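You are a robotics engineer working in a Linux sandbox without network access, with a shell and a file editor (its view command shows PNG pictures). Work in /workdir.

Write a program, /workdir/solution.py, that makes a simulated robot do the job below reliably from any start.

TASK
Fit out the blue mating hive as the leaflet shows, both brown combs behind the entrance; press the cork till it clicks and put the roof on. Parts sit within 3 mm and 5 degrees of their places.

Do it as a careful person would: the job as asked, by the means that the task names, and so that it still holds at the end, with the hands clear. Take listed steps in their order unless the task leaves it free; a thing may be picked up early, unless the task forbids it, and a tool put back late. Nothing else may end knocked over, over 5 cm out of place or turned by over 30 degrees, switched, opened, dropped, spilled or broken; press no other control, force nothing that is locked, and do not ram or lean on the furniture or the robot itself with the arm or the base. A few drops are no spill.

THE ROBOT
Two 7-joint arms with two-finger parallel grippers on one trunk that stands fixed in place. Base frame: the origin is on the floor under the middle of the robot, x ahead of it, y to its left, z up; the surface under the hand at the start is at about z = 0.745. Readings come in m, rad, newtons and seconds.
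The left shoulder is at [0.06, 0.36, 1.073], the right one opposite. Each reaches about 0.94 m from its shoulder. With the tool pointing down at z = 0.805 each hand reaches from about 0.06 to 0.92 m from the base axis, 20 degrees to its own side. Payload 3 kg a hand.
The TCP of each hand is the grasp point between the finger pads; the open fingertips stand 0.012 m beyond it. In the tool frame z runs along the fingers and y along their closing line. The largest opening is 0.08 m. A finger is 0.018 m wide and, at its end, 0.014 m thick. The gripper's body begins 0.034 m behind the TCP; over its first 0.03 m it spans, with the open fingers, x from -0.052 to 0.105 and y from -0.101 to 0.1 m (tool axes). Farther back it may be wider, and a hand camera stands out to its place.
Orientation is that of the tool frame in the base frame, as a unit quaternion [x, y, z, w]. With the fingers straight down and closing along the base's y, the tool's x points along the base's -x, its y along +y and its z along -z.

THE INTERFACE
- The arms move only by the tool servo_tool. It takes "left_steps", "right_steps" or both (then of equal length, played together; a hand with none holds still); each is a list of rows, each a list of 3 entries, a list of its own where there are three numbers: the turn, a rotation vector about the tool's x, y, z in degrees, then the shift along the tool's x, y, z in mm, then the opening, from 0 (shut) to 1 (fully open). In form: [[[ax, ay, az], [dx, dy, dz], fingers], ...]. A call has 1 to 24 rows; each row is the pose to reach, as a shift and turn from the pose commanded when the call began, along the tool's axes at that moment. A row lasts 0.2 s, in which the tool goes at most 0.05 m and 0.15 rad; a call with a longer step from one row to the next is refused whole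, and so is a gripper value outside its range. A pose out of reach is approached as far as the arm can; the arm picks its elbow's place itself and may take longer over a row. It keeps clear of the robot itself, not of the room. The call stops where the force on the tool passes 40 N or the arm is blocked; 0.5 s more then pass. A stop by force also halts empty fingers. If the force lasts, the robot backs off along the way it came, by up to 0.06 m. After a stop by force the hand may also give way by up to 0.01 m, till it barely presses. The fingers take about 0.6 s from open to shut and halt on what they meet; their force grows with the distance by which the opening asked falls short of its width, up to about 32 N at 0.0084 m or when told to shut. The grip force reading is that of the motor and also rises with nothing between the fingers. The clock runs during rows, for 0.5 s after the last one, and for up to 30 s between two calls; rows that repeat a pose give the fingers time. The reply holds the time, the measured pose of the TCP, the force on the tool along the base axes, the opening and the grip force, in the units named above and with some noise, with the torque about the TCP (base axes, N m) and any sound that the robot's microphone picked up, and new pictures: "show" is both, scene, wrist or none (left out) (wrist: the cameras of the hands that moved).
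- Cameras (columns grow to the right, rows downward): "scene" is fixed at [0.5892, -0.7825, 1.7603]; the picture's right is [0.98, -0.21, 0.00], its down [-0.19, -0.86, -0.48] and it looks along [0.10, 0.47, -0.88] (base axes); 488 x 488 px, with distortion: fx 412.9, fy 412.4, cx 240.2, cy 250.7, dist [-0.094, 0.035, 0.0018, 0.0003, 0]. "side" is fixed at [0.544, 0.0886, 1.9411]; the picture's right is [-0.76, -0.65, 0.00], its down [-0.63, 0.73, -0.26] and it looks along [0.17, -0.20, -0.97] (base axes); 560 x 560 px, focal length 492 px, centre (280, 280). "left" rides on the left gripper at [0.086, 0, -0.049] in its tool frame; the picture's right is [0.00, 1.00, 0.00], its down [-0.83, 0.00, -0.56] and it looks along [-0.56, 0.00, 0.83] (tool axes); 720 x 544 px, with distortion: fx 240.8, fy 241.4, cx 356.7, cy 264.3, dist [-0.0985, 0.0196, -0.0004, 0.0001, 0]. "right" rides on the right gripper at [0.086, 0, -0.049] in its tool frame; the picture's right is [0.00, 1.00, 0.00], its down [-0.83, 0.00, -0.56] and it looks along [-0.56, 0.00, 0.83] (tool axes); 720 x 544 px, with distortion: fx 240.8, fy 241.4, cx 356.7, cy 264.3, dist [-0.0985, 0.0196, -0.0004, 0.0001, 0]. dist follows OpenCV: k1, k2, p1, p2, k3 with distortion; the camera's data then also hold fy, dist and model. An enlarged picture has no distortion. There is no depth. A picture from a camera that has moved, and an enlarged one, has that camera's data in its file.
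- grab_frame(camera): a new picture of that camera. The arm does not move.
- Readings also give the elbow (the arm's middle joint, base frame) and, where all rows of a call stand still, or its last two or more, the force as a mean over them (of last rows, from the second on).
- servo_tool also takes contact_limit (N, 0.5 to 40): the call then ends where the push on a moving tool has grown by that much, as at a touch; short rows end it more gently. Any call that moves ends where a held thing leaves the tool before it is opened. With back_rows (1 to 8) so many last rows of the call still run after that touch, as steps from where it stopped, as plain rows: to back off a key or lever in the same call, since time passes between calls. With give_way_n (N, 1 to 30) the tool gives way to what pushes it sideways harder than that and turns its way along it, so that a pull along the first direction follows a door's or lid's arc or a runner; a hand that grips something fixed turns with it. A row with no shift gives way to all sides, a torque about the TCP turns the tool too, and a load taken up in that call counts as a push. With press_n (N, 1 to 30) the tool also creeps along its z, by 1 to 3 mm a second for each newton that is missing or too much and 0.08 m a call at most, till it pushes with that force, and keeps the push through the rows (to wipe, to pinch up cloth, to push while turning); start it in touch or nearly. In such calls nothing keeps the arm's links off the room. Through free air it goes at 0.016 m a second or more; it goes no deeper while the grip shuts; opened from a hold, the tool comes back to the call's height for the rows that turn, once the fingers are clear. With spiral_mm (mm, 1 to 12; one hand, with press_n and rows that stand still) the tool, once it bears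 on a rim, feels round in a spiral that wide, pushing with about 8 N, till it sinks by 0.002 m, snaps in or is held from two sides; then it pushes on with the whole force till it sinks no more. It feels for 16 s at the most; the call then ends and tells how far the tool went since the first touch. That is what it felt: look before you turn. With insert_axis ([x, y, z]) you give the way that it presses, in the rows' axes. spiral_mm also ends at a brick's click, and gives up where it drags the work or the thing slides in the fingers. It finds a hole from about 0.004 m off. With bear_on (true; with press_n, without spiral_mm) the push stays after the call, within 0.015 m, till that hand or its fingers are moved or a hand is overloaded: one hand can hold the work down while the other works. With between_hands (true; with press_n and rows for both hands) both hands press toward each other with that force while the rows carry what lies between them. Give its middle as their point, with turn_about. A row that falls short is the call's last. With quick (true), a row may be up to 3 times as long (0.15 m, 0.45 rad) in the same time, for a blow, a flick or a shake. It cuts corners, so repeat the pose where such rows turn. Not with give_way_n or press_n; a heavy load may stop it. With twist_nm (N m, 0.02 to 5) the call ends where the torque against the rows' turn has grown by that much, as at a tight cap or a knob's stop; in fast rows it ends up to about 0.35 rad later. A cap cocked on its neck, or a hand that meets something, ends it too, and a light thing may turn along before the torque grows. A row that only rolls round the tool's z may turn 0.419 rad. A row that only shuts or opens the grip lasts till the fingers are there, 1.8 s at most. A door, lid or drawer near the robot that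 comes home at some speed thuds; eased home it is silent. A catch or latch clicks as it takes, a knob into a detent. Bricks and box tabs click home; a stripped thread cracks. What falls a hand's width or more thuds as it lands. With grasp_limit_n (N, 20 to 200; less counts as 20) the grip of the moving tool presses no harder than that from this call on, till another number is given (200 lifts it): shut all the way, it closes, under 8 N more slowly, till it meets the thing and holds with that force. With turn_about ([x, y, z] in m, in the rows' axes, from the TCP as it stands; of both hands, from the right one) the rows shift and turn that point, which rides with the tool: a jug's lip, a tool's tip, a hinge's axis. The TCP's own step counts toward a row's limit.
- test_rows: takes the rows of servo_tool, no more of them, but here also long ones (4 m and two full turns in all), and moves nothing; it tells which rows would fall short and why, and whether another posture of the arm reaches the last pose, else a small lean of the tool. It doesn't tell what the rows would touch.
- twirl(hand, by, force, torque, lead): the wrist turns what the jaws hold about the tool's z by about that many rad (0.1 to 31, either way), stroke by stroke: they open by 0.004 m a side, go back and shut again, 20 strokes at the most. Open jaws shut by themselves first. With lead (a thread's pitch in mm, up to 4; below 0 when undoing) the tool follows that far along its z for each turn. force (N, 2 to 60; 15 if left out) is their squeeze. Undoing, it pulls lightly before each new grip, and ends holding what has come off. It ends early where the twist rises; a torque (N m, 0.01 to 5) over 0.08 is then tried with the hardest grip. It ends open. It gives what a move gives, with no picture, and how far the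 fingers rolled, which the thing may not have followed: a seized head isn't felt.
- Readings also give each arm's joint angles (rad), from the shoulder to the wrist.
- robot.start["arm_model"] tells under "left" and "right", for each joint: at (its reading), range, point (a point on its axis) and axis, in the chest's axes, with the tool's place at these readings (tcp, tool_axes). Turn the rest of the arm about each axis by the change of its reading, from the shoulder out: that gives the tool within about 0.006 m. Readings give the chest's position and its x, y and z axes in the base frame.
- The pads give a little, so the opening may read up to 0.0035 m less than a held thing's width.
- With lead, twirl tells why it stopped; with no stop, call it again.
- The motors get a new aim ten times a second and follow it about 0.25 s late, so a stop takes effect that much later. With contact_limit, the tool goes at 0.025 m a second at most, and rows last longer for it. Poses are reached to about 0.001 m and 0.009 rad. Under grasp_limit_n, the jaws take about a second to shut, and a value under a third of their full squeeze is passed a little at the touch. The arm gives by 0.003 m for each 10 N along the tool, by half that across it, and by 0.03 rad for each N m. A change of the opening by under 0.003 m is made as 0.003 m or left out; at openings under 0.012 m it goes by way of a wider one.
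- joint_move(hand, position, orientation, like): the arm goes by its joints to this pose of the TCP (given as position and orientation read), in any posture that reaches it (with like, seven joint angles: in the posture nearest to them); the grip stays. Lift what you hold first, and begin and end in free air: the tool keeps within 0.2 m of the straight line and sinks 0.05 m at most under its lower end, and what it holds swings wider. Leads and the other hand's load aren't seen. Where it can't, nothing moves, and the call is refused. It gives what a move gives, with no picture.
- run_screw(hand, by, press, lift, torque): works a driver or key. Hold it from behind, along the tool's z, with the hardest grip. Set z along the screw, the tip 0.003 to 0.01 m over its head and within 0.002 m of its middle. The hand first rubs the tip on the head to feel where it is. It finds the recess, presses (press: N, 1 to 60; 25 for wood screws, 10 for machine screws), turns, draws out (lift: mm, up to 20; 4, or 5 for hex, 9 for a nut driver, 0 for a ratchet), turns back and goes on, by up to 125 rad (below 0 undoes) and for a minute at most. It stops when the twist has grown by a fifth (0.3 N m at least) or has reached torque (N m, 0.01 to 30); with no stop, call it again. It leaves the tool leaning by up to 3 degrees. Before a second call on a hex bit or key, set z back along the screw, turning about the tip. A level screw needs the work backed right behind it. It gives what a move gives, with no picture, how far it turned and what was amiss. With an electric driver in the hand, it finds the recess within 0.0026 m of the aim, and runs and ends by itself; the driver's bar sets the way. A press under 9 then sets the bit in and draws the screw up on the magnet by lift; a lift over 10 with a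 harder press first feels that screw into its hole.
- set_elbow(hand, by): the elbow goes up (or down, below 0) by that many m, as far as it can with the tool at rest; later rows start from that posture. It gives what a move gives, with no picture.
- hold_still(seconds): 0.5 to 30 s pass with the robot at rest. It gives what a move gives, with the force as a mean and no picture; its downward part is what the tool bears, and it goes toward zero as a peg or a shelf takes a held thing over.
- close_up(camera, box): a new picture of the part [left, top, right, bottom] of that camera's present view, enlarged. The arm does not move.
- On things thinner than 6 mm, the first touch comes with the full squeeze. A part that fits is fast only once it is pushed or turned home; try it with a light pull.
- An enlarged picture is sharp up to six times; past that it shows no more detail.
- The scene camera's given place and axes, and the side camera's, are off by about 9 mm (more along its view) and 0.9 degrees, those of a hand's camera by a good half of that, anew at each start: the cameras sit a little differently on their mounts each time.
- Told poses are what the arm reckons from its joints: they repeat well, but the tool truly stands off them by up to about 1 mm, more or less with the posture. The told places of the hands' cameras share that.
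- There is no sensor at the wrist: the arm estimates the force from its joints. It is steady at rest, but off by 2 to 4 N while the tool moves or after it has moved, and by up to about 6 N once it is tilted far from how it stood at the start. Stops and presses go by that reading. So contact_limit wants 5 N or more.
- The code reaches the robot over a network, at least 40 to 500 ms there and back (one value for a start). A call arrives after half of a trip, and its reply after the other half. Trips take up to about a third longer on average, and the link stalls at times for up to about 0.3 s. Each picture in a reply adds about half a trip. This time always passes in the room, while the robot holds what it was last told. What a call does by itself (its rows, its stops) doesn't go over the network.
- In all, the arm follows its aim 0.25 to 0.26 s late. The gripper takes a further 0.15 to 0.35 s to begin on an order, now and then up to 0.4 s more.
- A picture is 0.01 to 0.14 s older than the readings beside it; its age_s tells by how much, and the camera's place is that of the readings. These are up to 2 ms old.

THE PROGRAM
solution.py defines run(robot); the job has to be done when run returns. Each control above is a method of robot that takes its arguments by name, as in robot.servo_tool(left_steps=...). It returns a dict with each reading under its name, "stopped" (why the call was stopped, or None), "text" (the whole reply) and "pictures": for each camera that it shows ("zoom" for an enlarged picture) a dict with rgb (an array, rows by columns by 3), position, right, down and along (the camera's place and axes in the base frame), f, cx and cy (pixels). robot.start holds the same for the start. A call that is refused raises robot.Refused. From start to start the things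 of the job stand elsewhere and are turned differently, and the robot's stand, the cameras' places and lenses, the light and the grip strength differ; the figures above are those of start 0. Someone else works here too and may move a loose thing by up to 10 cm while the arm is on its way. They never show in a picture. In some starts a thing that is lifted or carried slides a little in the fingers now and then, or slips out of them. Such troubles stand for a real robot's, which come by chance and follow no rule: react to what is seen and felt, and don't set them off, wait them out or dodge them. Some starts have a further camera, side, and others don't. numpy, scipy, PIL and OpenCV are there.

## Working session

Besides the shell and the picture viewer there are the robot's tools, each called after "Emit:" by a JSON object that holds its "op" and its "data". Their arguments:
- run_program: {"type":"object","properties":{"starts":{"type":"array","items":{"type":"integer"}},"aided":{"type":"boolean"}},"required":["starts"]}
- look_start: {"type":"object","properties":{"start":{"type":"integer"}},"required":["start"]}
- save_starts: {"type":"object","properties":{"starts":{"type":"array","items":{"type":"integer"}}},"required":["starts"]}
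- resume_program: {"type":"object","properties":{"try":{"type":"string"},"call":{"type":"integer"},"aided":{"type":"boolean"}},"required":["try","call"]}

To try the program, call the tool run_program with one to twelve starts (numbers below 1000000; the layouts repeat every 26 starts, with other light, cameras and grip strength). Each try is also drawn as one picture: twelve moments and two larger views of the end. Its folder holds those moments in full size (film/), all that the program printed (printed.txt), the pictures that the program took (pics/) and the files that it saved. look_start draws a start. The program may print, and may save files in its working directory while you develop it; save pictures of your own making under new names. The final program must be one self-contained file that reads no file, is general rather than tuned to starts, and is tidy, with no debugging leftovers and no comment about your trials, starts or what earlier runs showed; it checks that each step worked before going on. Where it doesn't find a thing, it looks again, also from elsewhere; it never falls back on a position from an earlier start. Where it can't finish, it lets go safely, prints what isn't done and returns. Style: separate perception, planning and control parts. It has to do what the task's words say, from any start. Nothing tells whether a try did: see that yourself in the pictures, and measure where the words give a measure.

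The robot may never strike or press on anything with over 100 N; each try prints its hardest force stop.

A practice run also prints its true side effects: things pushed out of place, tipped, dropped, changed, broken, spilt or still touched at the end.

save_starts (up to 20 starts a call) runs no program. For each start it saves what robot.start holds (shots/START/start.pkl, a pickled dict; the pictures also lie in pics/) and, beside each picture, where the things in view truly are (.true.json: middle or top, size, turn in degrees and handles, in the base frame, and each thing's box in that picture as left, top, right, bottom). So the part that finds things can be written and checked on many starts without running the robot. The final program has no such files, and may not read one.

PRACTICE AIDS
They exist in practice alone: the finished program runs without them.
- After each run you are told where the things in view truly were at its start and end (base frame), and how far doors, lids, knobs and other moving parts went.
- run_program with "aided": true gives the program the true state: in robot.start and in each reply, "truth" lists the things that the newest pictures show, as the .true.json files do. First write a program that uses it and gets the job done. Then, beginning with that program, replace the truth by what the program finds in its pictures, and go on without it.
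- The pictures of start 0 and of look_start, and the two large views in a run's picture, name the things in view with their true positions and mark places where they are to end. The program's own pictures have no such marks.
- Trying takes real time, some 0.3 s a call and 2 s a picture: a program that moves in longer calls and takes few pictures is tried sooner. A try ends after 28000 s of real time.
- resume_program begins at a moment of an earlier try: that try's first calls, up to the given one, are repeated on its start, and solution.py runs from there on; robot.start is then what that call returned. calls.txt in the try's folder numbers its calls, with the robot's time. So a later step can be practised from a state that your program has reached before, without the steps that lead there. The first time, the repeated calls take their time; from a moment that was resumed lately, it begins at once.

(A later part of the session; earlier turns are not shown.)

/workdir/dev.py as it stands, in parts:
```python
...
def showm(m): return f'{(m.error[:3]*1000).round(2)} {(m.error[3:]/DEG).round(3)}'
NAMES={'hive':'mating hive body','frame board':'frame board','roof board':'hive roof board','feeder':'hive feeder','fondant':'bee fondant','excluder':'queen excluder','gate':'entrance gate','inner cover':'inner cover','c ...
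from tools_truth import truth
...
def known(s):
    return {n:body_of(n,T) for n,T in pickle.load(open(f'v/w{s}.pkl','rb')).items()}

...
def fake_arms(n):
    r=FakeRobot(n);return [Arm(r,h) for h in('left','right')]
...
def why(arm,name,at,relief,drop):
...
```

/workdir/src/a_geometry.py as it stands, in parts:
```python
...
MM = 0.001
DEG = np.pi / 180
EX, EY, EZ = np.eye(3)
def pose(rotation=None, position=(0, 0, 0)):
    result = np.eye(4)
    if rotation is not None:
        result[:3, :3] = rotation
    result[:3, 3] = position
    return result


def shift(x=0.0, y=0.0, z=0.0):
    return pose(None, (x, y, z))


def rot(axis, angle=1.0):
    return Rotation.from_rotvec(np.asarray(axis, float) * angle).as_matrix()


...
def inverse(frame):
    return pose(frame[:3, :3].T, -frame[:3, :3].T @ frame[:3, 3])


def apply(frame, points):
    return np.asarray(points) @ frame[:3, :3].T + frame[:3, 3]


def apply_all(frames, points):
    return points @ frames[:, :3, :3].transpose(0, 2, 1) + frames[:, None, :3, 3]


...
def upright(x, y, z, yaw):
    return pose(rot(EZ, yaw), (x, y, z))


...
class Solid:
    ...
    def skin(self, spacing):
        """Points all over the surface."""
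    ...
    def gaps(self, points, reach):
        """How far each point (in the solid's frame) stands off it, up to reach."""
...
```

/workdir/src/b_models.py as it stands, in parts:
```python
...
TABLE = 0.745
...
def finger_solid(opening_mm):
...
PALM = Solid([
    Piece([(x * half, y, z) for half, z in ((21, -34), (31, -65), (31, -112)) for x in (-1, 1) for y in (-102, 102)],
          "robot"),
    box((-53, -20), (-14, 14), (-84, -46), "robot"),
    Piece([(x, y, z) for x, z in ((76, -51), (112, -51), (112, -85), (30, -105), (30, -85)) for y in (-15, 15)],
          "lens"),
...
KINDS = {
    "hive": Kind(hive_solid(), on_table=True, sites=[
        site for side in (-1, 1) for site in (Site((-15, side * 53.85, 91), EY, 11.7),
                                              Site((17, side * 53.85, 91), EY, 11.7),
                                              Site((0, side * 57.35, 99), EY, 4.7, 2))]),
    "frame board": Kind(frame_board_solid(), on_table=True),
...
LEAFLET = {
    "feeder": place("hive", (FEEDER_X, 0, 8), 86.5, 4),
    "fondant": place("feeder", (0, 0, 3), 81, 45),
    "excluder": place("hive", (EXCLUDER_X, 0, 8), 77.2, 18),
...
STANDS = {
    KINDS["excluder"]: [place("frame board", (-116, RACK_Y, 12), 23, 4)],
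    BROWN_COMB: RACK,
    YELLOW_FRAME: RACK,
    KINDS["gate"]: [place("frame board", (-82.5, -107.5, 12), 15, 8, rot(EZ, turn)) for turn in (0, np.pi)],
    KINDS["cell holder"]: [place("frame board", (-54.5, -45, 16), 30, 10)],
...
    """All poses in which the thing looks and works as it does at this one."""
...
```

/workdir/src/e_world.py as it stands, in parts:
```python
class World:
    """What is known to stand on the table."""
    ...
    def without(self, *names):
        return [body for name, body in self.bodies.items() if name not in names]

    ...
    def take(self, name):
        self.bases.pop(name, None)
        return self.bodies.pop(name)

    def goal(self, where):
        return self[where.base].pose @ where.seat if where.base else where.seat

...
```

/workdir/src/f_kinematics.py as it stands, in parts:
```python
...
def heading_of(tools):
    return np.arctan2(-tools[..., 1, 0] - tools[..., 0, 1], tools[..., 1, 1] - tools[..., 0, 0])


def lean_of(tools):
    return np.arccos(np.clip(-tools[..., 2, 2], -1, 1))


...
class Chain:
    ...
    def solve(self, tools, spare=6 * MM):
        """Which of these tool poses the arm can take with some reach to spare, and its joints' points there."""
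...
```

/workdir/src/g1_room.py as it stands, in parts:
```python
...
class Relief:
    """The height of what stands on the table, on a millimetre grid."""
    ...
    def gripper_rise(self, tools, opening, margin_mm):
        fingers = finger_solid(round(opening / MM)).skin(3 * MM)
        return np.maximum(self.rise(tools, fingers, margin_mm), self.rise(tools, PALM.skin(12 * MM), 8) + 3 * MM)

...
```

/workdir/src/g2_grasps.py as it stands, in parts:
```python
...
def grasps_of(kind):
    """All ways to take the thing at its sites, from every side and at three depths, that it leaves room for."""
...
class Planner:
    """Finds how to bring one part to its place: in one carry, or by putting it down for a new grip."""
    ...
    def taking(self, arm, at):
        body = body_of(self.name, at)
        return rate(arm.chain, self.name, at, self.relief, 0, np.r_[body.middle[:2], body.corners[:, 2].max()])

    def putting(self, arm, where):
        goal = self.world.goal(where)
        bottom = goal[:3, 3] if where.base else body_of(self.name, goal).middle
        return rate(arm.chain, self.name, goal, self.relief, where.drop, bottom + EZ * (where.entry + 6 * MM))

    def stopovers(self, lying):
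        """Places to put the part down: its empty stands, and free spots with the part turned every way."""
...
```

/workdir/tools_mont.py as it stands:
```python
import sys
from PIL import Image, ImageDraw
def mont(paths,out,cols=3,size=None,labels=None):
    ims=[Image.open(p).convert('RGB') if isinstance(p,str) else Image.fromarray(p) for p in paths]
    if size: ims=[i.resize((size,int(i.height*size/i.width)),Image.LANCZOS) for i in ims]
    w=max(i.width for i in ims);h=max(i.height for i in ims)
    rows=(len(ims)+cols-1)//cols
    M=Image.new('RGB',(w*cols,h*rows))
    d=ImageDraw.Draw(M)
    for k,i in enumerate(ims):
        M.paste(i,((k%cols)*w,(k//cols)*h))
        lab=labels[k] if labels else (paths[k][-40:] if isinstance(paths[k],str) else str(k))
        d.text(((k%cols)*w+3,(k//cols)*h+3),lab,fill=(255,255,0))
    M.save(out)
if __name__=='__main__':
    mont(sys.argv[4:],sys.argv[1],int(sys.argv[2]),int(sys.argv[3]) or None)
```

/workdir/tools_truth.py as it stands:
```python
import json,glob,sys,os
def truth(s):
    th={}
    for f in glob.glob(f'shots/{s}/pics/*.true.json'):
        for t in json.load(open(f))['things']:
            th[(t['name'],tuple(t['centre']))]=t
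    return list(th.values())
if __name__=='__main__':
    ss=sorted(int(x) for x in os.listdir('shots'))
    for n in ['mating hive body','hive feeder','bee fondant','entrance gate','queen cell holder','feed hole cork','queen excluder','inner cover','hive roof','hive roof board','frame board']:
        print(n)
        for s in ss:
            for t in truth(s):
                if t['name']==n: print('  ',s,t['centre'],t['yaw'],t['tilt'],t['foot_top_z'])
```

```bash
cd /workdir && cat > t9.py <<'E'
from dev import *
k=KINDS['cell holder']
for s in (1,8):
    K=known(s);B=K['frame board'];H=K['cell holder'];rel=inverse(B.pose)@H.pose
    print(s,'tip',rel[:3,3]/MM,'knob',apply(rel,[0,0,.041])/MM,'axis',rel[:3,2])
    base=twins_of('cell holder',H.pose)[0];rows=[]
    for z,w,cl in((41,13.4,EX),(31.5,23.6,EX),(20,10,EX),(23.5,47,EZ)):
      for extra in(4,):
        pts=np.vstack([finger_solid(round(w+extra)).skin(3*MM),PALM.skin(12*MM)]);best=[]
        for spin in np.arange(0,360,15):
          for ang in np.arange(0,360,15):
            ap=rot(cl,ang*DEG)@np.roll(cl,1);hold=pose(np.column_stack([np.cross(cl,ap),cl,ap]),(np.array([0,0,z])-8*ap)*MM)
            T=base@pose(rot(EZ,spin*DEG))@hold
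            if lean_of(T)>75*DEG or k.solid.gaps(apply(hold,pts),MM).min()<0:continue
            P=apply_all(np.array([T@shift(z=-b) for b in np.arange(0,.1,.01)]),pts)
            g=min(P[...,2].min()-TABLE,B.solid.gaps(apply(inverse(B.pose),P),.01).min())
            best.append((round(g/MM,1),int(lean_of(T)/DEG),int(heading_of(T)/DEG),int(spin),int(ang)))
        print('  ',z,w,sorted(best)[::-1][:6])
w=World();arms=fake_arms(3)
for m,b in known(3).items(): w.put(m,b.pose)
for m in list(LEAFLET)[:8]: w.take(m)
for st in STANDS[KINDS['gate']]: why(arms[1],'gate',w.goal(st),Relief(w.without('gate')),0)
p=Planner(w,arms,'gate',LEAFLET['gate']);h=p.taking(arms[1],w['gate'].pose);G=grasps_of(KINDS['gate'])
for i in np.flatnonzero(np.isfinite(h.cost))[:400:4]: print((G[i].width/MM),(G[i].hold[:3,3]/MM).round(),G[i].hold[:3,2].round(2),end='; ')
E
python3 t9.py; python3 tools_truth.py | grep -A13 'queen cell'
```

```text
1 tip [-33.535 -72.069  15.959] knob [ -21.792 -109.547   27.73 ] axis [ 0.286 -0.914  0.287]
   41 13.4 [(np.float64(3.6), 30, 9, 345, 315), (np.float64(3.6), 30, -170, 165, 225), (np.float64(3.4), 58, -162, 180, 255), (np.float64(2.8), 44, -172, 165, 240), (np.float64(2.8), 43, -162, 180, 240), (np.float64(2.6), 28, 17, 0, 315)]
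   31.5 23.6 [(np.float64(0.4), 14, 13, 345, 345), (np.float64(-0.0), 19, 11, 345, 330), (np.float64(-0.0), 19, -168, 165, 210), (np.float64(-1.1), 22, 15, 345, 0), (np.float64(-1.3), 30, 9, 345, 315), (np.float64(-1.3), 30, -170, 165, 225)]
   20 10 [(np.float64(-0.5), 16, 17, 0, 0), (np.float64(-1.2), 22, 19, 15, 0), (np.float64(-1.2), 22, 15, 345, 0), (np.float64(-3.0), 16, -162, 180, 180), (np.float64(-3.1), 31, 17, 0, 15), (np.float64(-3.6), 34, 17, 15, 15)]
   23.5 47 [(np.float64(-8.9), 33, 102, 345, 75), (np.float64(-8.9), 33, 102, 330, 90), (np.float64(-8.9), 33, 102, 315, 105), (np.float64(-8.9), 33, 102, 300, 120), (np.float64(-8.9), 33, 102, 285, 135), (np.float64(-8.9), 33, 102, 270, 150)]
8 tip [-26.902 -21.058  19.725] knob [-0.02   7.949 30.54 ] axis [0.656 0.707 0.264]
   41 13.4 [(np.float64(-4.8), 60, -55, 165, 255), (np.float64(-4.8), 59, -43, 180, 255), (np.float64(-4.8), 32, -35, 195, 225), (np.float64(-4.9), 60, -31, 195, 255), (np.float64(-4.9), 46, -53, 165, 240), (np.float64(-4.9), 44, -43, 180, 240)]
   31.5 23.6 [(np.float64(-3.7), 14, 136, 0, 330), (np.float64(-3.7), 14, -43, 180, 210), (np.float64(-4.3), 33, 136, 15, 15), (np.float64(-4.6), 33, 140, 30, 0), (np.float64(-4.6), 33, -39, 210, 180), (np.float64(-4.6), 20, -49, 165, 210)]
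   20 10 [(np.float64(-2.6), 30, 136, 0, 15), (np.float64(-4.2), 33, 136, 15, 15), (np.float64(-4.2), 21, 138, 15, 0), (np.float64(-4.3), 21, -41, 195, 180), (np.float64(-4.6), 15, 136, 0, 0), (np.float64(-4.6), 15, -43, 180, 180)]
   23.5 47 [(np.float64(-7.0), 61, -124, 345, 165), (np.float64(-7.0), 61, -124, 330, 180), (np.float64(-7.0), 61, -124, 315, 195), (np.float64(-7.0), 61, -124, 300, 210), (np.float64(-7.0), 61, -124, 285, 225), (np.float64(-7.0), 61, -124, 270, 240)]
gate right 157 span 0.571
     w16 tcp=[0, -12, 53] lean 0 hd -1 finger -25.2 palm -45.5 ik True True
     w16 tcp=[0, -12, 53] lean 0 hd 179 finger -25.2 palm -50.5 ik True True
     w16 tcp=[0, -15, 53] lean 15 hd -1 finger -24.3 palm -57.4 ik True True
gate right 157 span 0.571
     w40 tcp=[0, 0, 50] lean 0 hd -1 finger -22.2 palm -30.5 ik True True
     w40 tcp=[0, -2, 50] lean 15 hd -1 finger -20.6 palm -23.6 ik True True
     w40 tcp=[0, 2, 50] lean 15 hd -1 finger -20.6 palm -50.7 ik True True
40.0 [ 0.  8. 14.] [ 0.   -0.97 -0.26]; 40.0 [ 0.  6. 18.] [ 0.   -0.71 -0.71]; 40.0 [ 0.  1. 28.] [ 0. -1.  0.]; 40.0 [ 0.  7. 32.] [ 0.   -0.87 -0.5 ]; 40.0 [ 0.  4. 32.] [ 0.   -0.71 -0.71]; 40.0 [ 0.  5. 42.] [ 0. -1.  0.]; 40.0 [ 0.  1. 42.] [ 0.   -0.97 -0.26]; 40.0 [ 0.  6. 48.] [ 0.   -0.71 -0.71]; queen cell holder
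   0 [0.658, -0.39, 0.78] -64.0 0 [0.757, 0.804]
   1 [0.638, -0.518, 0.766] -45.0 74 [0.744, 0.789]
   2 [0.706, -0.499, 0.784] 143.0 4 [0.76, 0.808]
   3 [0.658, -0.428, 0.78] 177.0 0 [0.757, 0.804]
   4 [0.685, -0.49, 0.784] -90.0 0 [0.761, 0.808]
   5 [0.672, -0.45, 0.784] -85.0 0 [0.761, 0.808]
   6 [0.76, -0.55, 0.78] 173.0 0 [0.757, 0.804]
   7 [0.757, -0.492, 0.766] -161.0 74 [0.748, 0.784]
   8 [0.777, -0.432, 0.766] -134.0 74 [0.748, 0.784]
   9 [0.687, -0.38, 0.784] -87.0 0 [0.761, 0.808]
   10 [0.735, -0.39, 0.784] -90.0 0 [0.761, 0.808]
   11 [0.712, -0.421, 0.766] 31.0 74 [0.746, 0.786]
   12 [0.722, -0.392, 0.784] -88.0 0 [0.761, 0.808]
```

```bash
cd /workdir && cat > t9.py <<'E'
from dev import *
w=World();arms=fake_arms(3);print([a.chain.middle_twist/DEG for a in arms])
for m,b in known(3).items(): w.put(m,b.pose)
for m in list(LEAFLET)[:8]: w.take(m)
w.put('hive',upright(.68,-.1,TABLE,-90*DEG))
p=Planner(w,arms,'gate',LEAFLET['gate']);h=p.taking(arms[1],w['gate'].pose);G=grasps_of(KINDS['gate'])
st=list(p.stopovers(None));print(len(st),[s.base for s in st][:3])
for s in st[:2]:
    q=p.putting(arms[1],s);print(np.isfinite(h.cost).sum(),np.isfinite(q.cost).sum(),np.isfinite(q.cost+h.cost).sum())
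    for i in np.flatnonzero(np.isfinite(h.cost)):
        if G[i].hold[2,2]<-.6 and G[i].hold[2,3]>.045:
            T=w.goal(s)@G[i].hold;hi=T.copy();hi[2,3]=CARRY_LEVEL
            print(G[i].hold[:3,2].round(2),lean_of(T)/DEG,heading_of(T)/DEG,p.relief.gripper_rise(T[None],G[i].opening,2),arms[1].chain.solve(np.array([T,hi]))[0],q.cost[i])
E
python3 t9.py
```

```text
[np.float64(-45.78546818388573), np.float64(45.15432844375041)]
20 ['frame board', 'frame board', None]
23 60 0
[ 0.   -0.71 -0.71] 44.94873861557478 178.69725312501217 [0.076] [ True  True] inf
[ 0.   -0.71 -0.71] 44.94873861557478 178.69725312501217 [0.079] [ True  True] inf
[ 0.   -0.71 -0.71] 44.94873861557478 -1.3027468749878508 [0.01] [ True  True] inf
[ 0.   -0.71 -0.71] 44.94873861557478 -1.3027468749878508 [0.012] [ True  True] inf
23 57 0
[ 0.   -0.71 -0.71] 45.05126381685229 -1.2929669550458025 [-0.013] [False  True] inf
[ 0.   -0.71 -0.71] 45.05126381685229 -1.2929669550458025 [-0.011] [False  True] inf
[ 0.   -0.71 -0.71] 45.05126381685229 178.70703304495422 [-0.02] [False  True] inf
[ 0.   -0.71 -0.71] 45.05126381685229 178.70703304495422 [-0.018] [False  True] inf
```

```bash
cd /workdir && ls && wc -l src/*.py && cat build.py && cat src/a_geometry.py src/b_models.py
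```

```text
base.py
build.py
dev.py
f2.py
f3.py
f4.py
f5.py
f6.py
f7.py
f_hive.py
pics
runs
shots
solution.py
src
start0
t1.py
t2.py
t3.py
t4.py
t5.py
t6.py
t7.py
t8.py
t9.py
t_survey.py
tools_ba.py
tools_mont.py
tools_rect.py
tools_truth.py
v
  225 src/a_geometry.py
  240 src/b_models.py
  270 src/c_fitting.py
  219 src/d_finding.py
   39 src/e_world.py
  109 src/f_kinematics.py
   96 src/g1_room.py
  157 src/g2_grasps.py
   94 src/h_arm.py
 1449 total
"""python3 build.py [tail.py ...]: joins src/*.py (and development tails) into solution.py"""
import glob,sys
parts=[open(f).read().strip('\n') for f in sorted(glob.glob('/workdir/src/*.py'))+sys.argv[1:]]
text='\n\n\n'.join(parts)+'\n';compile(text,'solution.py','exec')
open('/workdir/solution.py','w').write(text);print(text.count('\n'),'lines')
import functools
import itertools
from dataclasses import dataclass, field

import cv2
import numpy as np
from scipy import ndimage
from scipy.spatial import ConvexHull
from scipy.spatial.transform import Rotation

# ======================================================================================
# Geometry: rigid poses (4 x 4, metres) and solids made of convex pieces
# ======================================================================================

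MM = 0.001
DEG = np.pi / 180
EX, EY, EZ = np.eye(3)


def pose(rotation=None, position=(0, 0, 0)):
    result = np.eye(4)
    if rotation is not None:
        result[:3, :3] = rotation
    result[:3, 3] = position
    return result


def shift(x=0.0, y=0.0, z=0.0):
    return pose(None, (x, y, z))


def rot(axis, angle=1.0):
    return Rotation.from_rotvec(np.asarray(axis, float) * angle).as_matrix()


def rotvec(rotation):
    return Rotation.from_matrix(rotation[:3, :3]).as_rotvec()


def inverse(frame):
    return pose(frame[:3, :3].T, -frame[:3, :3].T @ frame[:3, 3])


def apply(frame, points):
    return np.asarray(points) @ frame[:3, :3].T + frame[:3, 3]


def apply_all(frames, points):
    return points @ frames[:, :3, :3].transpose(0, 2, 1) + frames[:, None, :3, 3]


def moved(frame, offset):
    return pose(frame[:3, :3], frame[:3, 3] + offset)


def unit(vector):
    vector = np.asarray(vector, float)
    return vector / np.maximum(np.linalg.norm(vector, axis=-1, keepdims=True), 1e-12)


def norm(vector):
    return float(np.linalg.norm(vector))


def angle_between(first, second):
    """The angle of the turn that takes one pose's axes into the other's."""
    return float(np.arccos(np.clip((np.sum(first[:3, :3] * second[:3, :3]) - 1) / 2, -1, 1)))


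def distance(first, second):
    return norm(first[:3, 3] - second[:3, 3])


def tilt_of(frame):
    return float(np.arccos(np.clip(frame[2, 2], -1, 1)))


def yaw_of(frame):
    return float(np.arctan2(frame[1, 0] - frame[0, 1], frame[0, 0] + frame[1, 1]))


def upright(x, y, z, yaw):
    return pose(rot(EZ, yaw), (x, y, z))


def align(first, second):
    """The smallest rotation that takes one direction into another."""
    first, second = unit(first), unit(second)
    axis = np.cross(first, second)
    if norm(axis) < 1e-9:
        if first @ second > 0:
            return np.eye(3)
        axis = np.cross(first, EX if abs(first[0]) < 0.9 else EY)
    return rot(unit(axis), np.arccos(np.clip(first @ second, -1, 1)))


def between(first, second, share):
    turn = rotvec(first[:3, :3].T @ second[:3, :3])
    return pose(first[:3, :3] @ rot(turn, share), first[:3, 3] + share * (second[:3, 3] - first[:3, 3]))


class Piece:
    """A convex solid: the hull of points given in millimetres."""

    def __init__(self, points, material):
        self.points = np.asarray(points, float) * MM
        self.material = material
        hull = ConvexHull(self.points)
        planes, face_of = [], []
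        for equation in hull.equations:
            same = [k for k, plane in enumerate(planes) if np.abs(plane - equation).max() < 1e-6]
            face_of.append(same[0] if same else len(planes))
            if not same:
                planes.append(equation)
        self.normals, self.offsets = np.array(planes)[:, :3], -np.array(planes)[:, 3]
        edges = [(*np.delete(corners, k), face_of[facet], face_of[other])
                 for facet, corners in enumerate(hull.simplices)
                 for k, other in enumerate(hull.neighbors[facet]) if face_of[facet] < face_of[other]]
        self.edges, self.triangles = np.array(edges), hull.simplices
        self.centre = (self.points.min(0) + self.points.max(0)) / 2
        self.radius = np.linalg.norm(self.points - self.centre, axis=1).max()


class Solid:
    """A union of convex pieces."""

    def __init__(self, pieces):
        self.pieces = list(pieces)
        self.points = np.vstack([piece.points for piece in self.pieces])
        self.low, self.high = self.points.min(0), self.points.max(0)
        self.centre = (self.low + self.high) / 2
        self.radius = np.linalg.norm(self.points - self.centre, axis=1).max()
        first = np.cumsum([0] + [len(piece.points) for piece in self.pieces])
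        self.edge_ends = np.vstack([piece.edges[:, :2] + at for piece, at in zip(self.pieces, first)])
        self.edge_normals = np.vstack([piece.normals[piece.edges[:, 2:]] for piece in self.pieces])
        self.piece_centres = np.array([piece.centre for piece in self.pieces])
        self.piece_radii = np.array([piece.radius for piece in self.pieces])

    @functools.lru_cache(maxsize=None)
    def skin(self, spacing):
        """Points all over the surface."""
        points = []
        for piece in self.pieces:
            for corners in piece.points[piece.triangles]:
                count = int(np.linalg.norm(corners - np.roll(corners, 1, 0), axis=1).max() / spacing * 1.5) + 1
                first, second = np.triu_indices(count + 1)
                points.append(np.column_stack([first, second - first, count - second]) @ corners / count)
        points = np.vstack(points)
        outermost = np.argsort(-np.linalg.norm(points - self.centre, axis=1))
        cells = np.round(points[outermost] / spacing)
        return points[outermost[np.unique(cells, axis=0, return_index=True)[1]]]

    def gaps(self, points, reach):
        """How far each point (in the solid's frame) stands off it, up to reach."""
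        flat = points.reshape(-1, 3)
        result = np.full(len(flat), reach)
        near = np.flatnonzero(np.all((flat > self.low - reach) & (flat < self.high + reach), axis=1))
        for piece in self.pieces if len(near) else ():
            result[near] = np.minimum(result[near], (flat[near] @ piece.normals.T - piece.offsets).max(1))
        return result.reshape(points.shape[:-1])


@dataclass(eq=False)
class Body:
    """A solid at a pose."""
    name: str
    solid: Solid
    pose: np.ndarray

    @property
    def middle(self):
        return apply(self.pose, self.solid.centre)

    @property
    def corners(self):
        return apply(self.pose, self.solid.points)

    def at(self, new_pose):
        return Body(self.name, self.solid, new_pose)


def cast(origin, directions, bodies):
    """First hits of unit rays: their length, the normal and material there, and the body's index."""
    count = len(directions)
    length, normal = np.full(count, np.inf), np.zeros((count, 3))
    material, owner = np.full(count, "", object), np.full(count, -1)
    for index, body in enumerate(bodies):
        turn = body.pose[:3, :3]
        start, ways = (origin - body.pose[:3, 3]) @ turn, directions @ turn
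        offsets = body.solid.piece_centres - start
        passing = (offsets ** 2).sum(1) - (ways @ offsets.T) ** 2 < body.solid.piece_radii ** 2
        for k in np.flatnonzero(passing.any(0)):
            piece, rays = body.solid.pieces[k], np.flatnonzero(passing[:, k])
            slope = ways[rays] @ piece.normals.T
            slope[np.abs(slope) < 1e-12] = 1e-12
            crossing = (piece.offsets - piece.normals @ start) / slope
            entries = np.where(slope < 0, crossing, -np.inf)
            face, entry = entries.argmax(1), entries.max(1)
            hit = (entry < np.where(slope > 0, crossing, np.inf).min(1)) & (entry > 0) & (entry < length[rays])
            rays = rays[hit]
            length[rays], normal[rays] = entry[hit], piece.normals[face[hit]] @ turn.T
            material[rays], owner[rays] = piece.material, index
    return length, normal, material, owner


def box(xs, ys, zs, material):
    return Piece(list(itertools.product(xs, ys, zs)), material)


def bevelled(xs, ys, zs, bevel, material):
    """A box with all its edges cut off."""
    spans = [sorted(span) for span in (xs, ys, zs)]
    inner = [(low + bevel, high - bevel) for low, high in spans]
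    return Piece([point for axis in range(3)
                  for point in itertools.product(*[(spans if k == axis else inner)[k] for k in range(3)])], material)


def prism(profile_xz, ys, material):
    return Piece([(x, y, z) for x, z in profile_xz for y in ys], material)


def turned(profile_rz, material, centre=(0, 0), sides=24):
    angles = np.arange(sides) * 2 * np.pi / sides
    return Piece([(centre[0] + r * np.cos(a), centre[1] + r * np.sin(a), z)
                  for r, z in profile_rz for a in angles], material)
# ======================================================================================
# Models: the things of the job and the gripper (millimetres, origin at the bottom's middle)
# ======================================================================================

TABLE = 0.745
BOARD = 12 * MM
ROUND = 12          # turns about its axis that stand for a round thing's


@dataclass
class Colour:
    """A hue, and the saturations and brightnesses from which a pixel begins to count and counts fully."""
    hue: float
    spread: float
    saturation: tuple
    brightness: tuple = (8, 20)
    stands_out: bool = True     # from the wood around it


COLOURS = {
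    "blue": Colour(205, 28, (0.10, 0.22)),
    "red": Colour(6, 11, (0.55, 0.72)),
    "purple": Colour(280, 28, (0.30, 0.45)),
    "green": Colour(118, 38, (0.30, 0.45)),
    "yellow": Colour(47, 9, (0.58, 0.70)),
    "orange": Colour(27, 11, (0.62, 0.96), (30, 55)),
    "white": Colour(0, 400, (0.52, 0.20), (50, 90), False),
    "brown": Colour(25, 16, (0.15, 0.35), (175, 140), False),
}

SLOTS_X = (-95, -63, -31, 1, 33)
EXCLUDER_X, FEEDER_X, ENTRANCE_X = 52, 85, -47
RACK_X, RACK_Y = (-63, -20, 23, 66, 109), 65


def hive_solid():
    pieces = [box((-119, 119), (-59.7, 59.7), (0, 8), "blue"),
              box((ENTRANCE_X - 40, ENTRANCE_X + 40), (-85, -59.7), (1.5, 7.7), "blue")]
    gaps = [(x - 9.7, x + 9.7) for x in SLOTS_X] + [(EXCLUDER_X - 2.7, EXCLUDER_X + 2.7)]
    ends = [-111.5, *itertools.chain(*gaps), 111.5]
    for side in (-1, 1):
        pieces += [box((-119, 119), (side * 48, side * 59.7), (0, 81.7), "blue"),
                   box((-119, 119), (side * 55, side * 59.7), (0, 100), "blue"),
                   box((side * 111.5, side * 119), (-59.7, 59.7), (0, 94.5), "blue"),
                   box((side * 114.4, side * 119), (-59.7, 59.7), (0, 100), "blue"),
                   box((ENTRANCE_X + side * 21, ENTRANCE_X + side * 25.8), (-68, -59.7), (7.7, 39.2), "steel"),
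                   box((ENTRANCE_X + side * 15, ENTRANCE_X + side * 21), (-68, -64.7), (7.7, 39.2), "steel")]
        pieces += [box((EXCLUDER_X + way * 2.7, EXCLUDER_X + way * 6.3), (side * 42, side * 48), (8, 85.2), "wood")
                   for way in (-1, 1)]
        for start, end in zip(ends[::2], ends[1::2]):
            tops = (start + 2 * (start > ends[0]), end - 2 * (end < ends[-1]))
            profile = [*itertools.product((start, end), (81.7, 90.4)), *((x, 94.5) for x in tops)]
            pieces.append(prism(profile, (side * 48, side * 55), "wood"))
    return Solid(pieces)


def feeder_solid():
    pieces = [box((-22, 22), (-43.5, 43.5), (0, 3), "orange")]
    for side in (-1, 1):
        pieces += [box((side * 22, side * 25), (-46.5, 46.5), (0, 84), "orange"),
                   box((-22, 22), (side * 43.5, side * 46.5), (0, 84), "orange")]
    return Solid(pieces)


def frame_solid(colour, comb_half):
    pieces = [box((-9, 9), (-53.5, 53.5), (66, 78), colour), box((-6, 6), (-44, 44), (0, 4), colour),
              box((-comb_half, comb_half), (-39.5, 39.5), (4, 66), colour)]
    return Solid(pieces + [box((-6, 6), (side * 39.5, side * 44), (0, 66), colour) for side in (-1, 1)])


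def cover_solid():
    holes = [turned([(radius, 5), (radius, 6.02)], "hole", (x, 0)) for x, radius in ((ENTRANCE_X, 6.1), (FEEDER_X, 11))]
    return Solid([box((-113, 113), (-53.5, 53.5), (0, 6), "amber"),
                  bevelled((-10, 45), (-7, 7), (5.9, 20), 2, "handle"), *holes])


def frame_board_solid():
    pieces = [box((-140, 140), (-135, 135), (0, 12), "wood"),
              box((-115.5, -49.5), (-122.5, -92.5), (12, 27), "wood"),
              box((-103.5, -61.5), (-110, -105), (26, 27.02), "hole"),
              box((-132, -34), (-64.5, -25.5), (12, 46), "wood"),
              turned([(6.1, 45), (6.1, 46.02)], "hole", (-54.5, -45)),
              box((-130, -102), (RACK_Y - 55, RACK_Y + 55), (12, 35), "wood")]
    for side in (-1, 1):
        rail = (RACK_Y + side * 48, RACK_Y + side * 58)
        pieces += [box((-84, 131), rail, (74, 86), "wood"),
                   box((-84, 131), (RACK_Y + side * 55, RACK_Y + side * 58), (86, 90), "wood"),
                   box((-84, -74), rail, (12, 74), "wood"), box((121, 131), rail, (12, 74), "wood")]
    return Solid(pieces)


@functools.lru_cache(maxsize=None)
def finger_solid(opening_mm):
    pieces = []
    for side in (-1, 1):
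        def across(*ys):
            return [side * (opening_mm / 2 + y) for y in ys]
        pieces += [prism([(x * half, z) for half, z in ((9.3, -7.5), (9.3, 9), (6.5, 11.8)) for x in (-1, 1)],
                         across(0, 15.3), "robot"),
                   Piece([(x * half, y, z) for half, ys, z in ((9.5, (1, 16), -7), (11, (12, 27), -23))
                          for x in (-1, 1) for y in across(*ys)], "robot"),
                   box((-11, 11), across(10, 27), (-36, -23), "robot")]
    return Solid(pieces)


PALM = Solid([
    Piece([(x * half, y, z) for half, z in ((21, -34), (31, -65), (31, -112)) for x in (-1, 1) for y in (-102, 102)],
          "robot"),
    box((-53, -20), (-14, 14), (-84, -46), "robot"),
    Piece([(x, y, z) for x, z in ((76, -51), (112, -51), (112, -85), (30, -105), (30, -85)) for y in (-15, 15)],
          "lens"),
    box((-25, 25), (-105, 95), (-160, -112), "robot"),
    turned([(48, -112), (55, -260)], "robot", sides=12)])


def gripper_solid(opening):
    pieces = [piece for piece in PALM.pieces if piece.material == "robot"]
    return Solid([*finger_solid(round(opening / MM)).pieces, *pieces])


@dataclass
class Site:
    """A place where the pads can hold a thing: its middle, the closing line, the width and a cost."""
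    point: tuple
    closing: np.ndarray
    width: float
    cost: float = 0.0


@dataclass(eq=False)
class Kind:
    solid: Solid
    colour: str = None      # by which it can be found in any pose
    spins: int = 1          # equal turns about z that leave it, and its sites, as they were
    sites: list = ()
    rests: tuple = (EZ,)    # its own directions that may point up when it is set down
    flats: tuple = (EZ,)    # those that point up where it shows level faces to find it by
    on_table: bool = False  # always stands upright on the bare table
    lid: bool = False       # hides its seat from the camera
    flips: bool = False     # is the same upside down


def frame_kind(colour, comb_half):
    sites = [Site((0, 0, 72), EX, 18), Site((0, 25, 72), EX, 18, 1.5), Site((0, 54, 72), EZ, 12, 3)]
    return Kind(frame_solid(colour, comb_half), colour, 2, sites, rests=(), flats=(EX,))


BROWN_COMB, YELLOW_FRAME = frame_kind("brown", 8.5), frame_kind("yellow", 1)

KINDS = {
    "hive": Kind(hive_solid(), on_table=True, sites=[
        site for side in (-1, 1) for site in (Site((-15, side * 53.85, 91), EY, 11.7),
                                              Site((17, side * 53.85, 91), EY, 11.7),
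                                              Site((0, side * 57.35, 99), EY, 4.7, 2))]),
    "frame board": Kind(frame_board_solid(), on_table=True),
    "roof board": Kind(Solid([box((-135, 135), (-145, 145), (0, 12), "wood")]), spins=2, on_table=True),
    "feeder": Kind(feeder_solid(), "orange", 2, [
        Site((23.5, 0, 77), EX, 3), Site((0, 45, 77), EY, 3, 1),
        *(Site((0, y, z), EX, 50, 1) for y in (0, 32) for z in (12, 42, 74))]),
    "fondant": Kind(Solid([bevelled((-18, 18), (-39, 39), (0, 66), 2.5, "white")]), "white", 2, [
        Site((0, 0, 58), EX, 36), Site((0, 29, 33), EX, 36, 1), Site((7, 0, 33), EZ, 66, 1),
        *(Site((0, y, 54), EX, 36, 1) for y in (-29, 29))], rests=(EZ, EY), flips=True),
    "excluder": Kind(Solid([box((-2, 2), (-47, 47), (0, 84), "green")]), "green", 2, [
        Site((0, 0, 76), EX, 4), *(Site((0, 40, z), EX, 4, 2) for z in (42, 76))], rests=(), flats=(), flips=True),
    "brown comb 1": BROWN_COMB, "brown comb 2": BROWN_COMB,
    "yellow frame 1": YELLOW_FRAME, "yellow frame 2": YELLOW_FRAME, "yellow frame 3": YELLOW_FRAME,
    "gate": Kind(Solid([box((-20, 20), (-2, 2), (0, 52), "red"), bevelled((-8, 8), (-19, -1.9), (36, 52), 2, "red")]),
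                 "red", 1, [Site((0, -12.5, 45), EX, 16), Site((0, 0, 8), EY, 4, 1),
                            *(Site((0, 0, z), EX, 40, 0.5) for z in (12, 28, 42)),
                            *(Site((x, 0, 18), EY, 4, 1) for x in (-13, 13)),
                            *(Site((x, 0, 26), EZ, 52, 1.5) for x in (-13, 13))], rests=(-EY,), flats=()),
    "inner cover": Kind(cover_solid(), sites=[Site((1, 0, 14), EY, 14), Site((18, 0, 14), EY, 14, 1)], lid=True),
    "cell holder": Kind(Solid([turned([(2, 0), (4.3, 5), (5, 12), (5, 22)], "wax"), turned([(5, 22), (5, 30)], "cup"),
                               turned([(11.8, 30), (11.8, 33)], "purple"),
                               turned([(6.7, 33), (6.7, 46), (5.7, 47)], "purple")]), "purple", ROUND,
                        [Site((0, 0, 41), EX, 13.4), Site((0, 0, 31.5), EX, 23.6, 3)], rests=(), flats=()),
    "cork": Kind(Solid([turned([(8.7, 0), (10.2, 5), (10.2, 11)], "cork"),
                        turned([(14.9, 11), (14.9, 24.5), (13.4, 26)], "cork")]), None, ROUND,
                 [Site((0, 0, 19), EX, 29.8), Site((0, 0, 5), EX, 20.4, 2)], flats=(EZ, -EZ)),
    "roof": Kind(Solid([box((-127.2, 127.2), (-68, 68), (0, 43), "grey"), box((-128, 128), (-69, 69), (43, 44), "tin"),
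                        bevelled((-45, 45), (-8, 8), (43.9, 63), 3, "handle")]), None, 2,
                 [Site((0, 0, 53), EY, 16), Site((18, 0, 53), EY, 16, 1.5)], lid=True),
}


@dataclass(eq=False)
class Place:
    """Where a part goes: what it goes into (None for the open table) and its pose there."""
    base: str
    seat: np.ndarray
    entry: float = 0.0      # how far above its seat the part meets the narrowest spot
    drop: float = 2 * MM    # how far it may slide into its seat by itself


def place(base, position_mm, entry_mm, drop_mm, turn=None):
    return Place(base, pose(turn, np.multiply(position_mm, MM)), entry_mm * MM, drop_mm * MM)


# The leaflet's steps.
LEAFLET = {
    "feeder": place("hive", (FEEDER_X, 0, 8), 86.5, 4),
    "fondant": place("feeder", (0, 0, 3), 81, 45),
    "excluder": place("hive", (EXCLUDER_X, 0, 8), 77.2, 18),
    "brown comb 1": place("hive", (SLOTS_X[1], 0, 16), 18, 19),
    "brown comb 2": place("hive", (SLOTS_X[2], 0, 16), 18, 19),
    "yellow frame 1": place("hive", (SLOTS_X[0], 0, 16), 18, 19),
    "yellow frame 2": place("hive", (SLOTS_X[3], 0, 16), 18, 19),
    "yellow frame 3": place("hive", (SLOTS_X[4], 0, 16), 18, 19),
    "gate": place("hive", (ENTRANCE_X, -62, 8), 31.2, 16),
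    "inner cover": place("hive", (0, 0, 94.5), 5.5, 2),
    "cell holder": place("inner cover", (ENTRANCE_X, 0, -24), 30, 10),
    "cork": place("inner cover", (FEEDER_X, 0, -5), 11, 2),
    "roof": place("hive", (0, 0, 85), 15, 2),
}

# The stands on the frame board: the parts are looked for there first, and can be put there to take a new grip.
RACK = [place("frame board", (x, RACK_Y, 20), 70, 4) for x in RACK_X]
STANDS = {
    KINDS["excluder"]: [place("frame board", (-116, RACK_Y, 12), 23, 4)],
    BROWN_COMB: RACK,
    YELLOW_FRAME: RACK,
    KINDS["gate"]: [place("frame board", (-82.5, -107.5, 12), 15, 8, rot(EZ, turn)) for turn in (0, np.pi)],
    KINDS["cell holder"]: [place("frame board", (-54.5, -45, 16), 30, 10)],
    KINDS["cork"]: [place("frame board", (-111, -45, 35), 11, 4)],
}


def body_of(name, at):
    return Body(name, KINDS[name].solid, at)


def twins_of(name, at):
    """All poses in which the thing looks and works as it does at this one."""
    count = KINDS[name].spins
    if count == ROUND:
        level = np.cross(at[:3, 2], EZ) if np.sin(tilt_of(at)) > 0.2 else np.cross(EY, at[:3, 2])
        at = pose(np.column_stack([unit(level), np.cross(at[:3, 2], unit(level)), at[:3, 2]]), at[:3, 3])
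    overturned = pose(rot(EX, np.pi), EZ * KINDS[name].solid.high[2])
    return np.array([at @ pose(rot(EZ, 2 * np.pi * k / count)) @ flip
                     for flip in (np.eye(4), overturned)[:1 + KINDS[name].flips] for k in range(count)])
```

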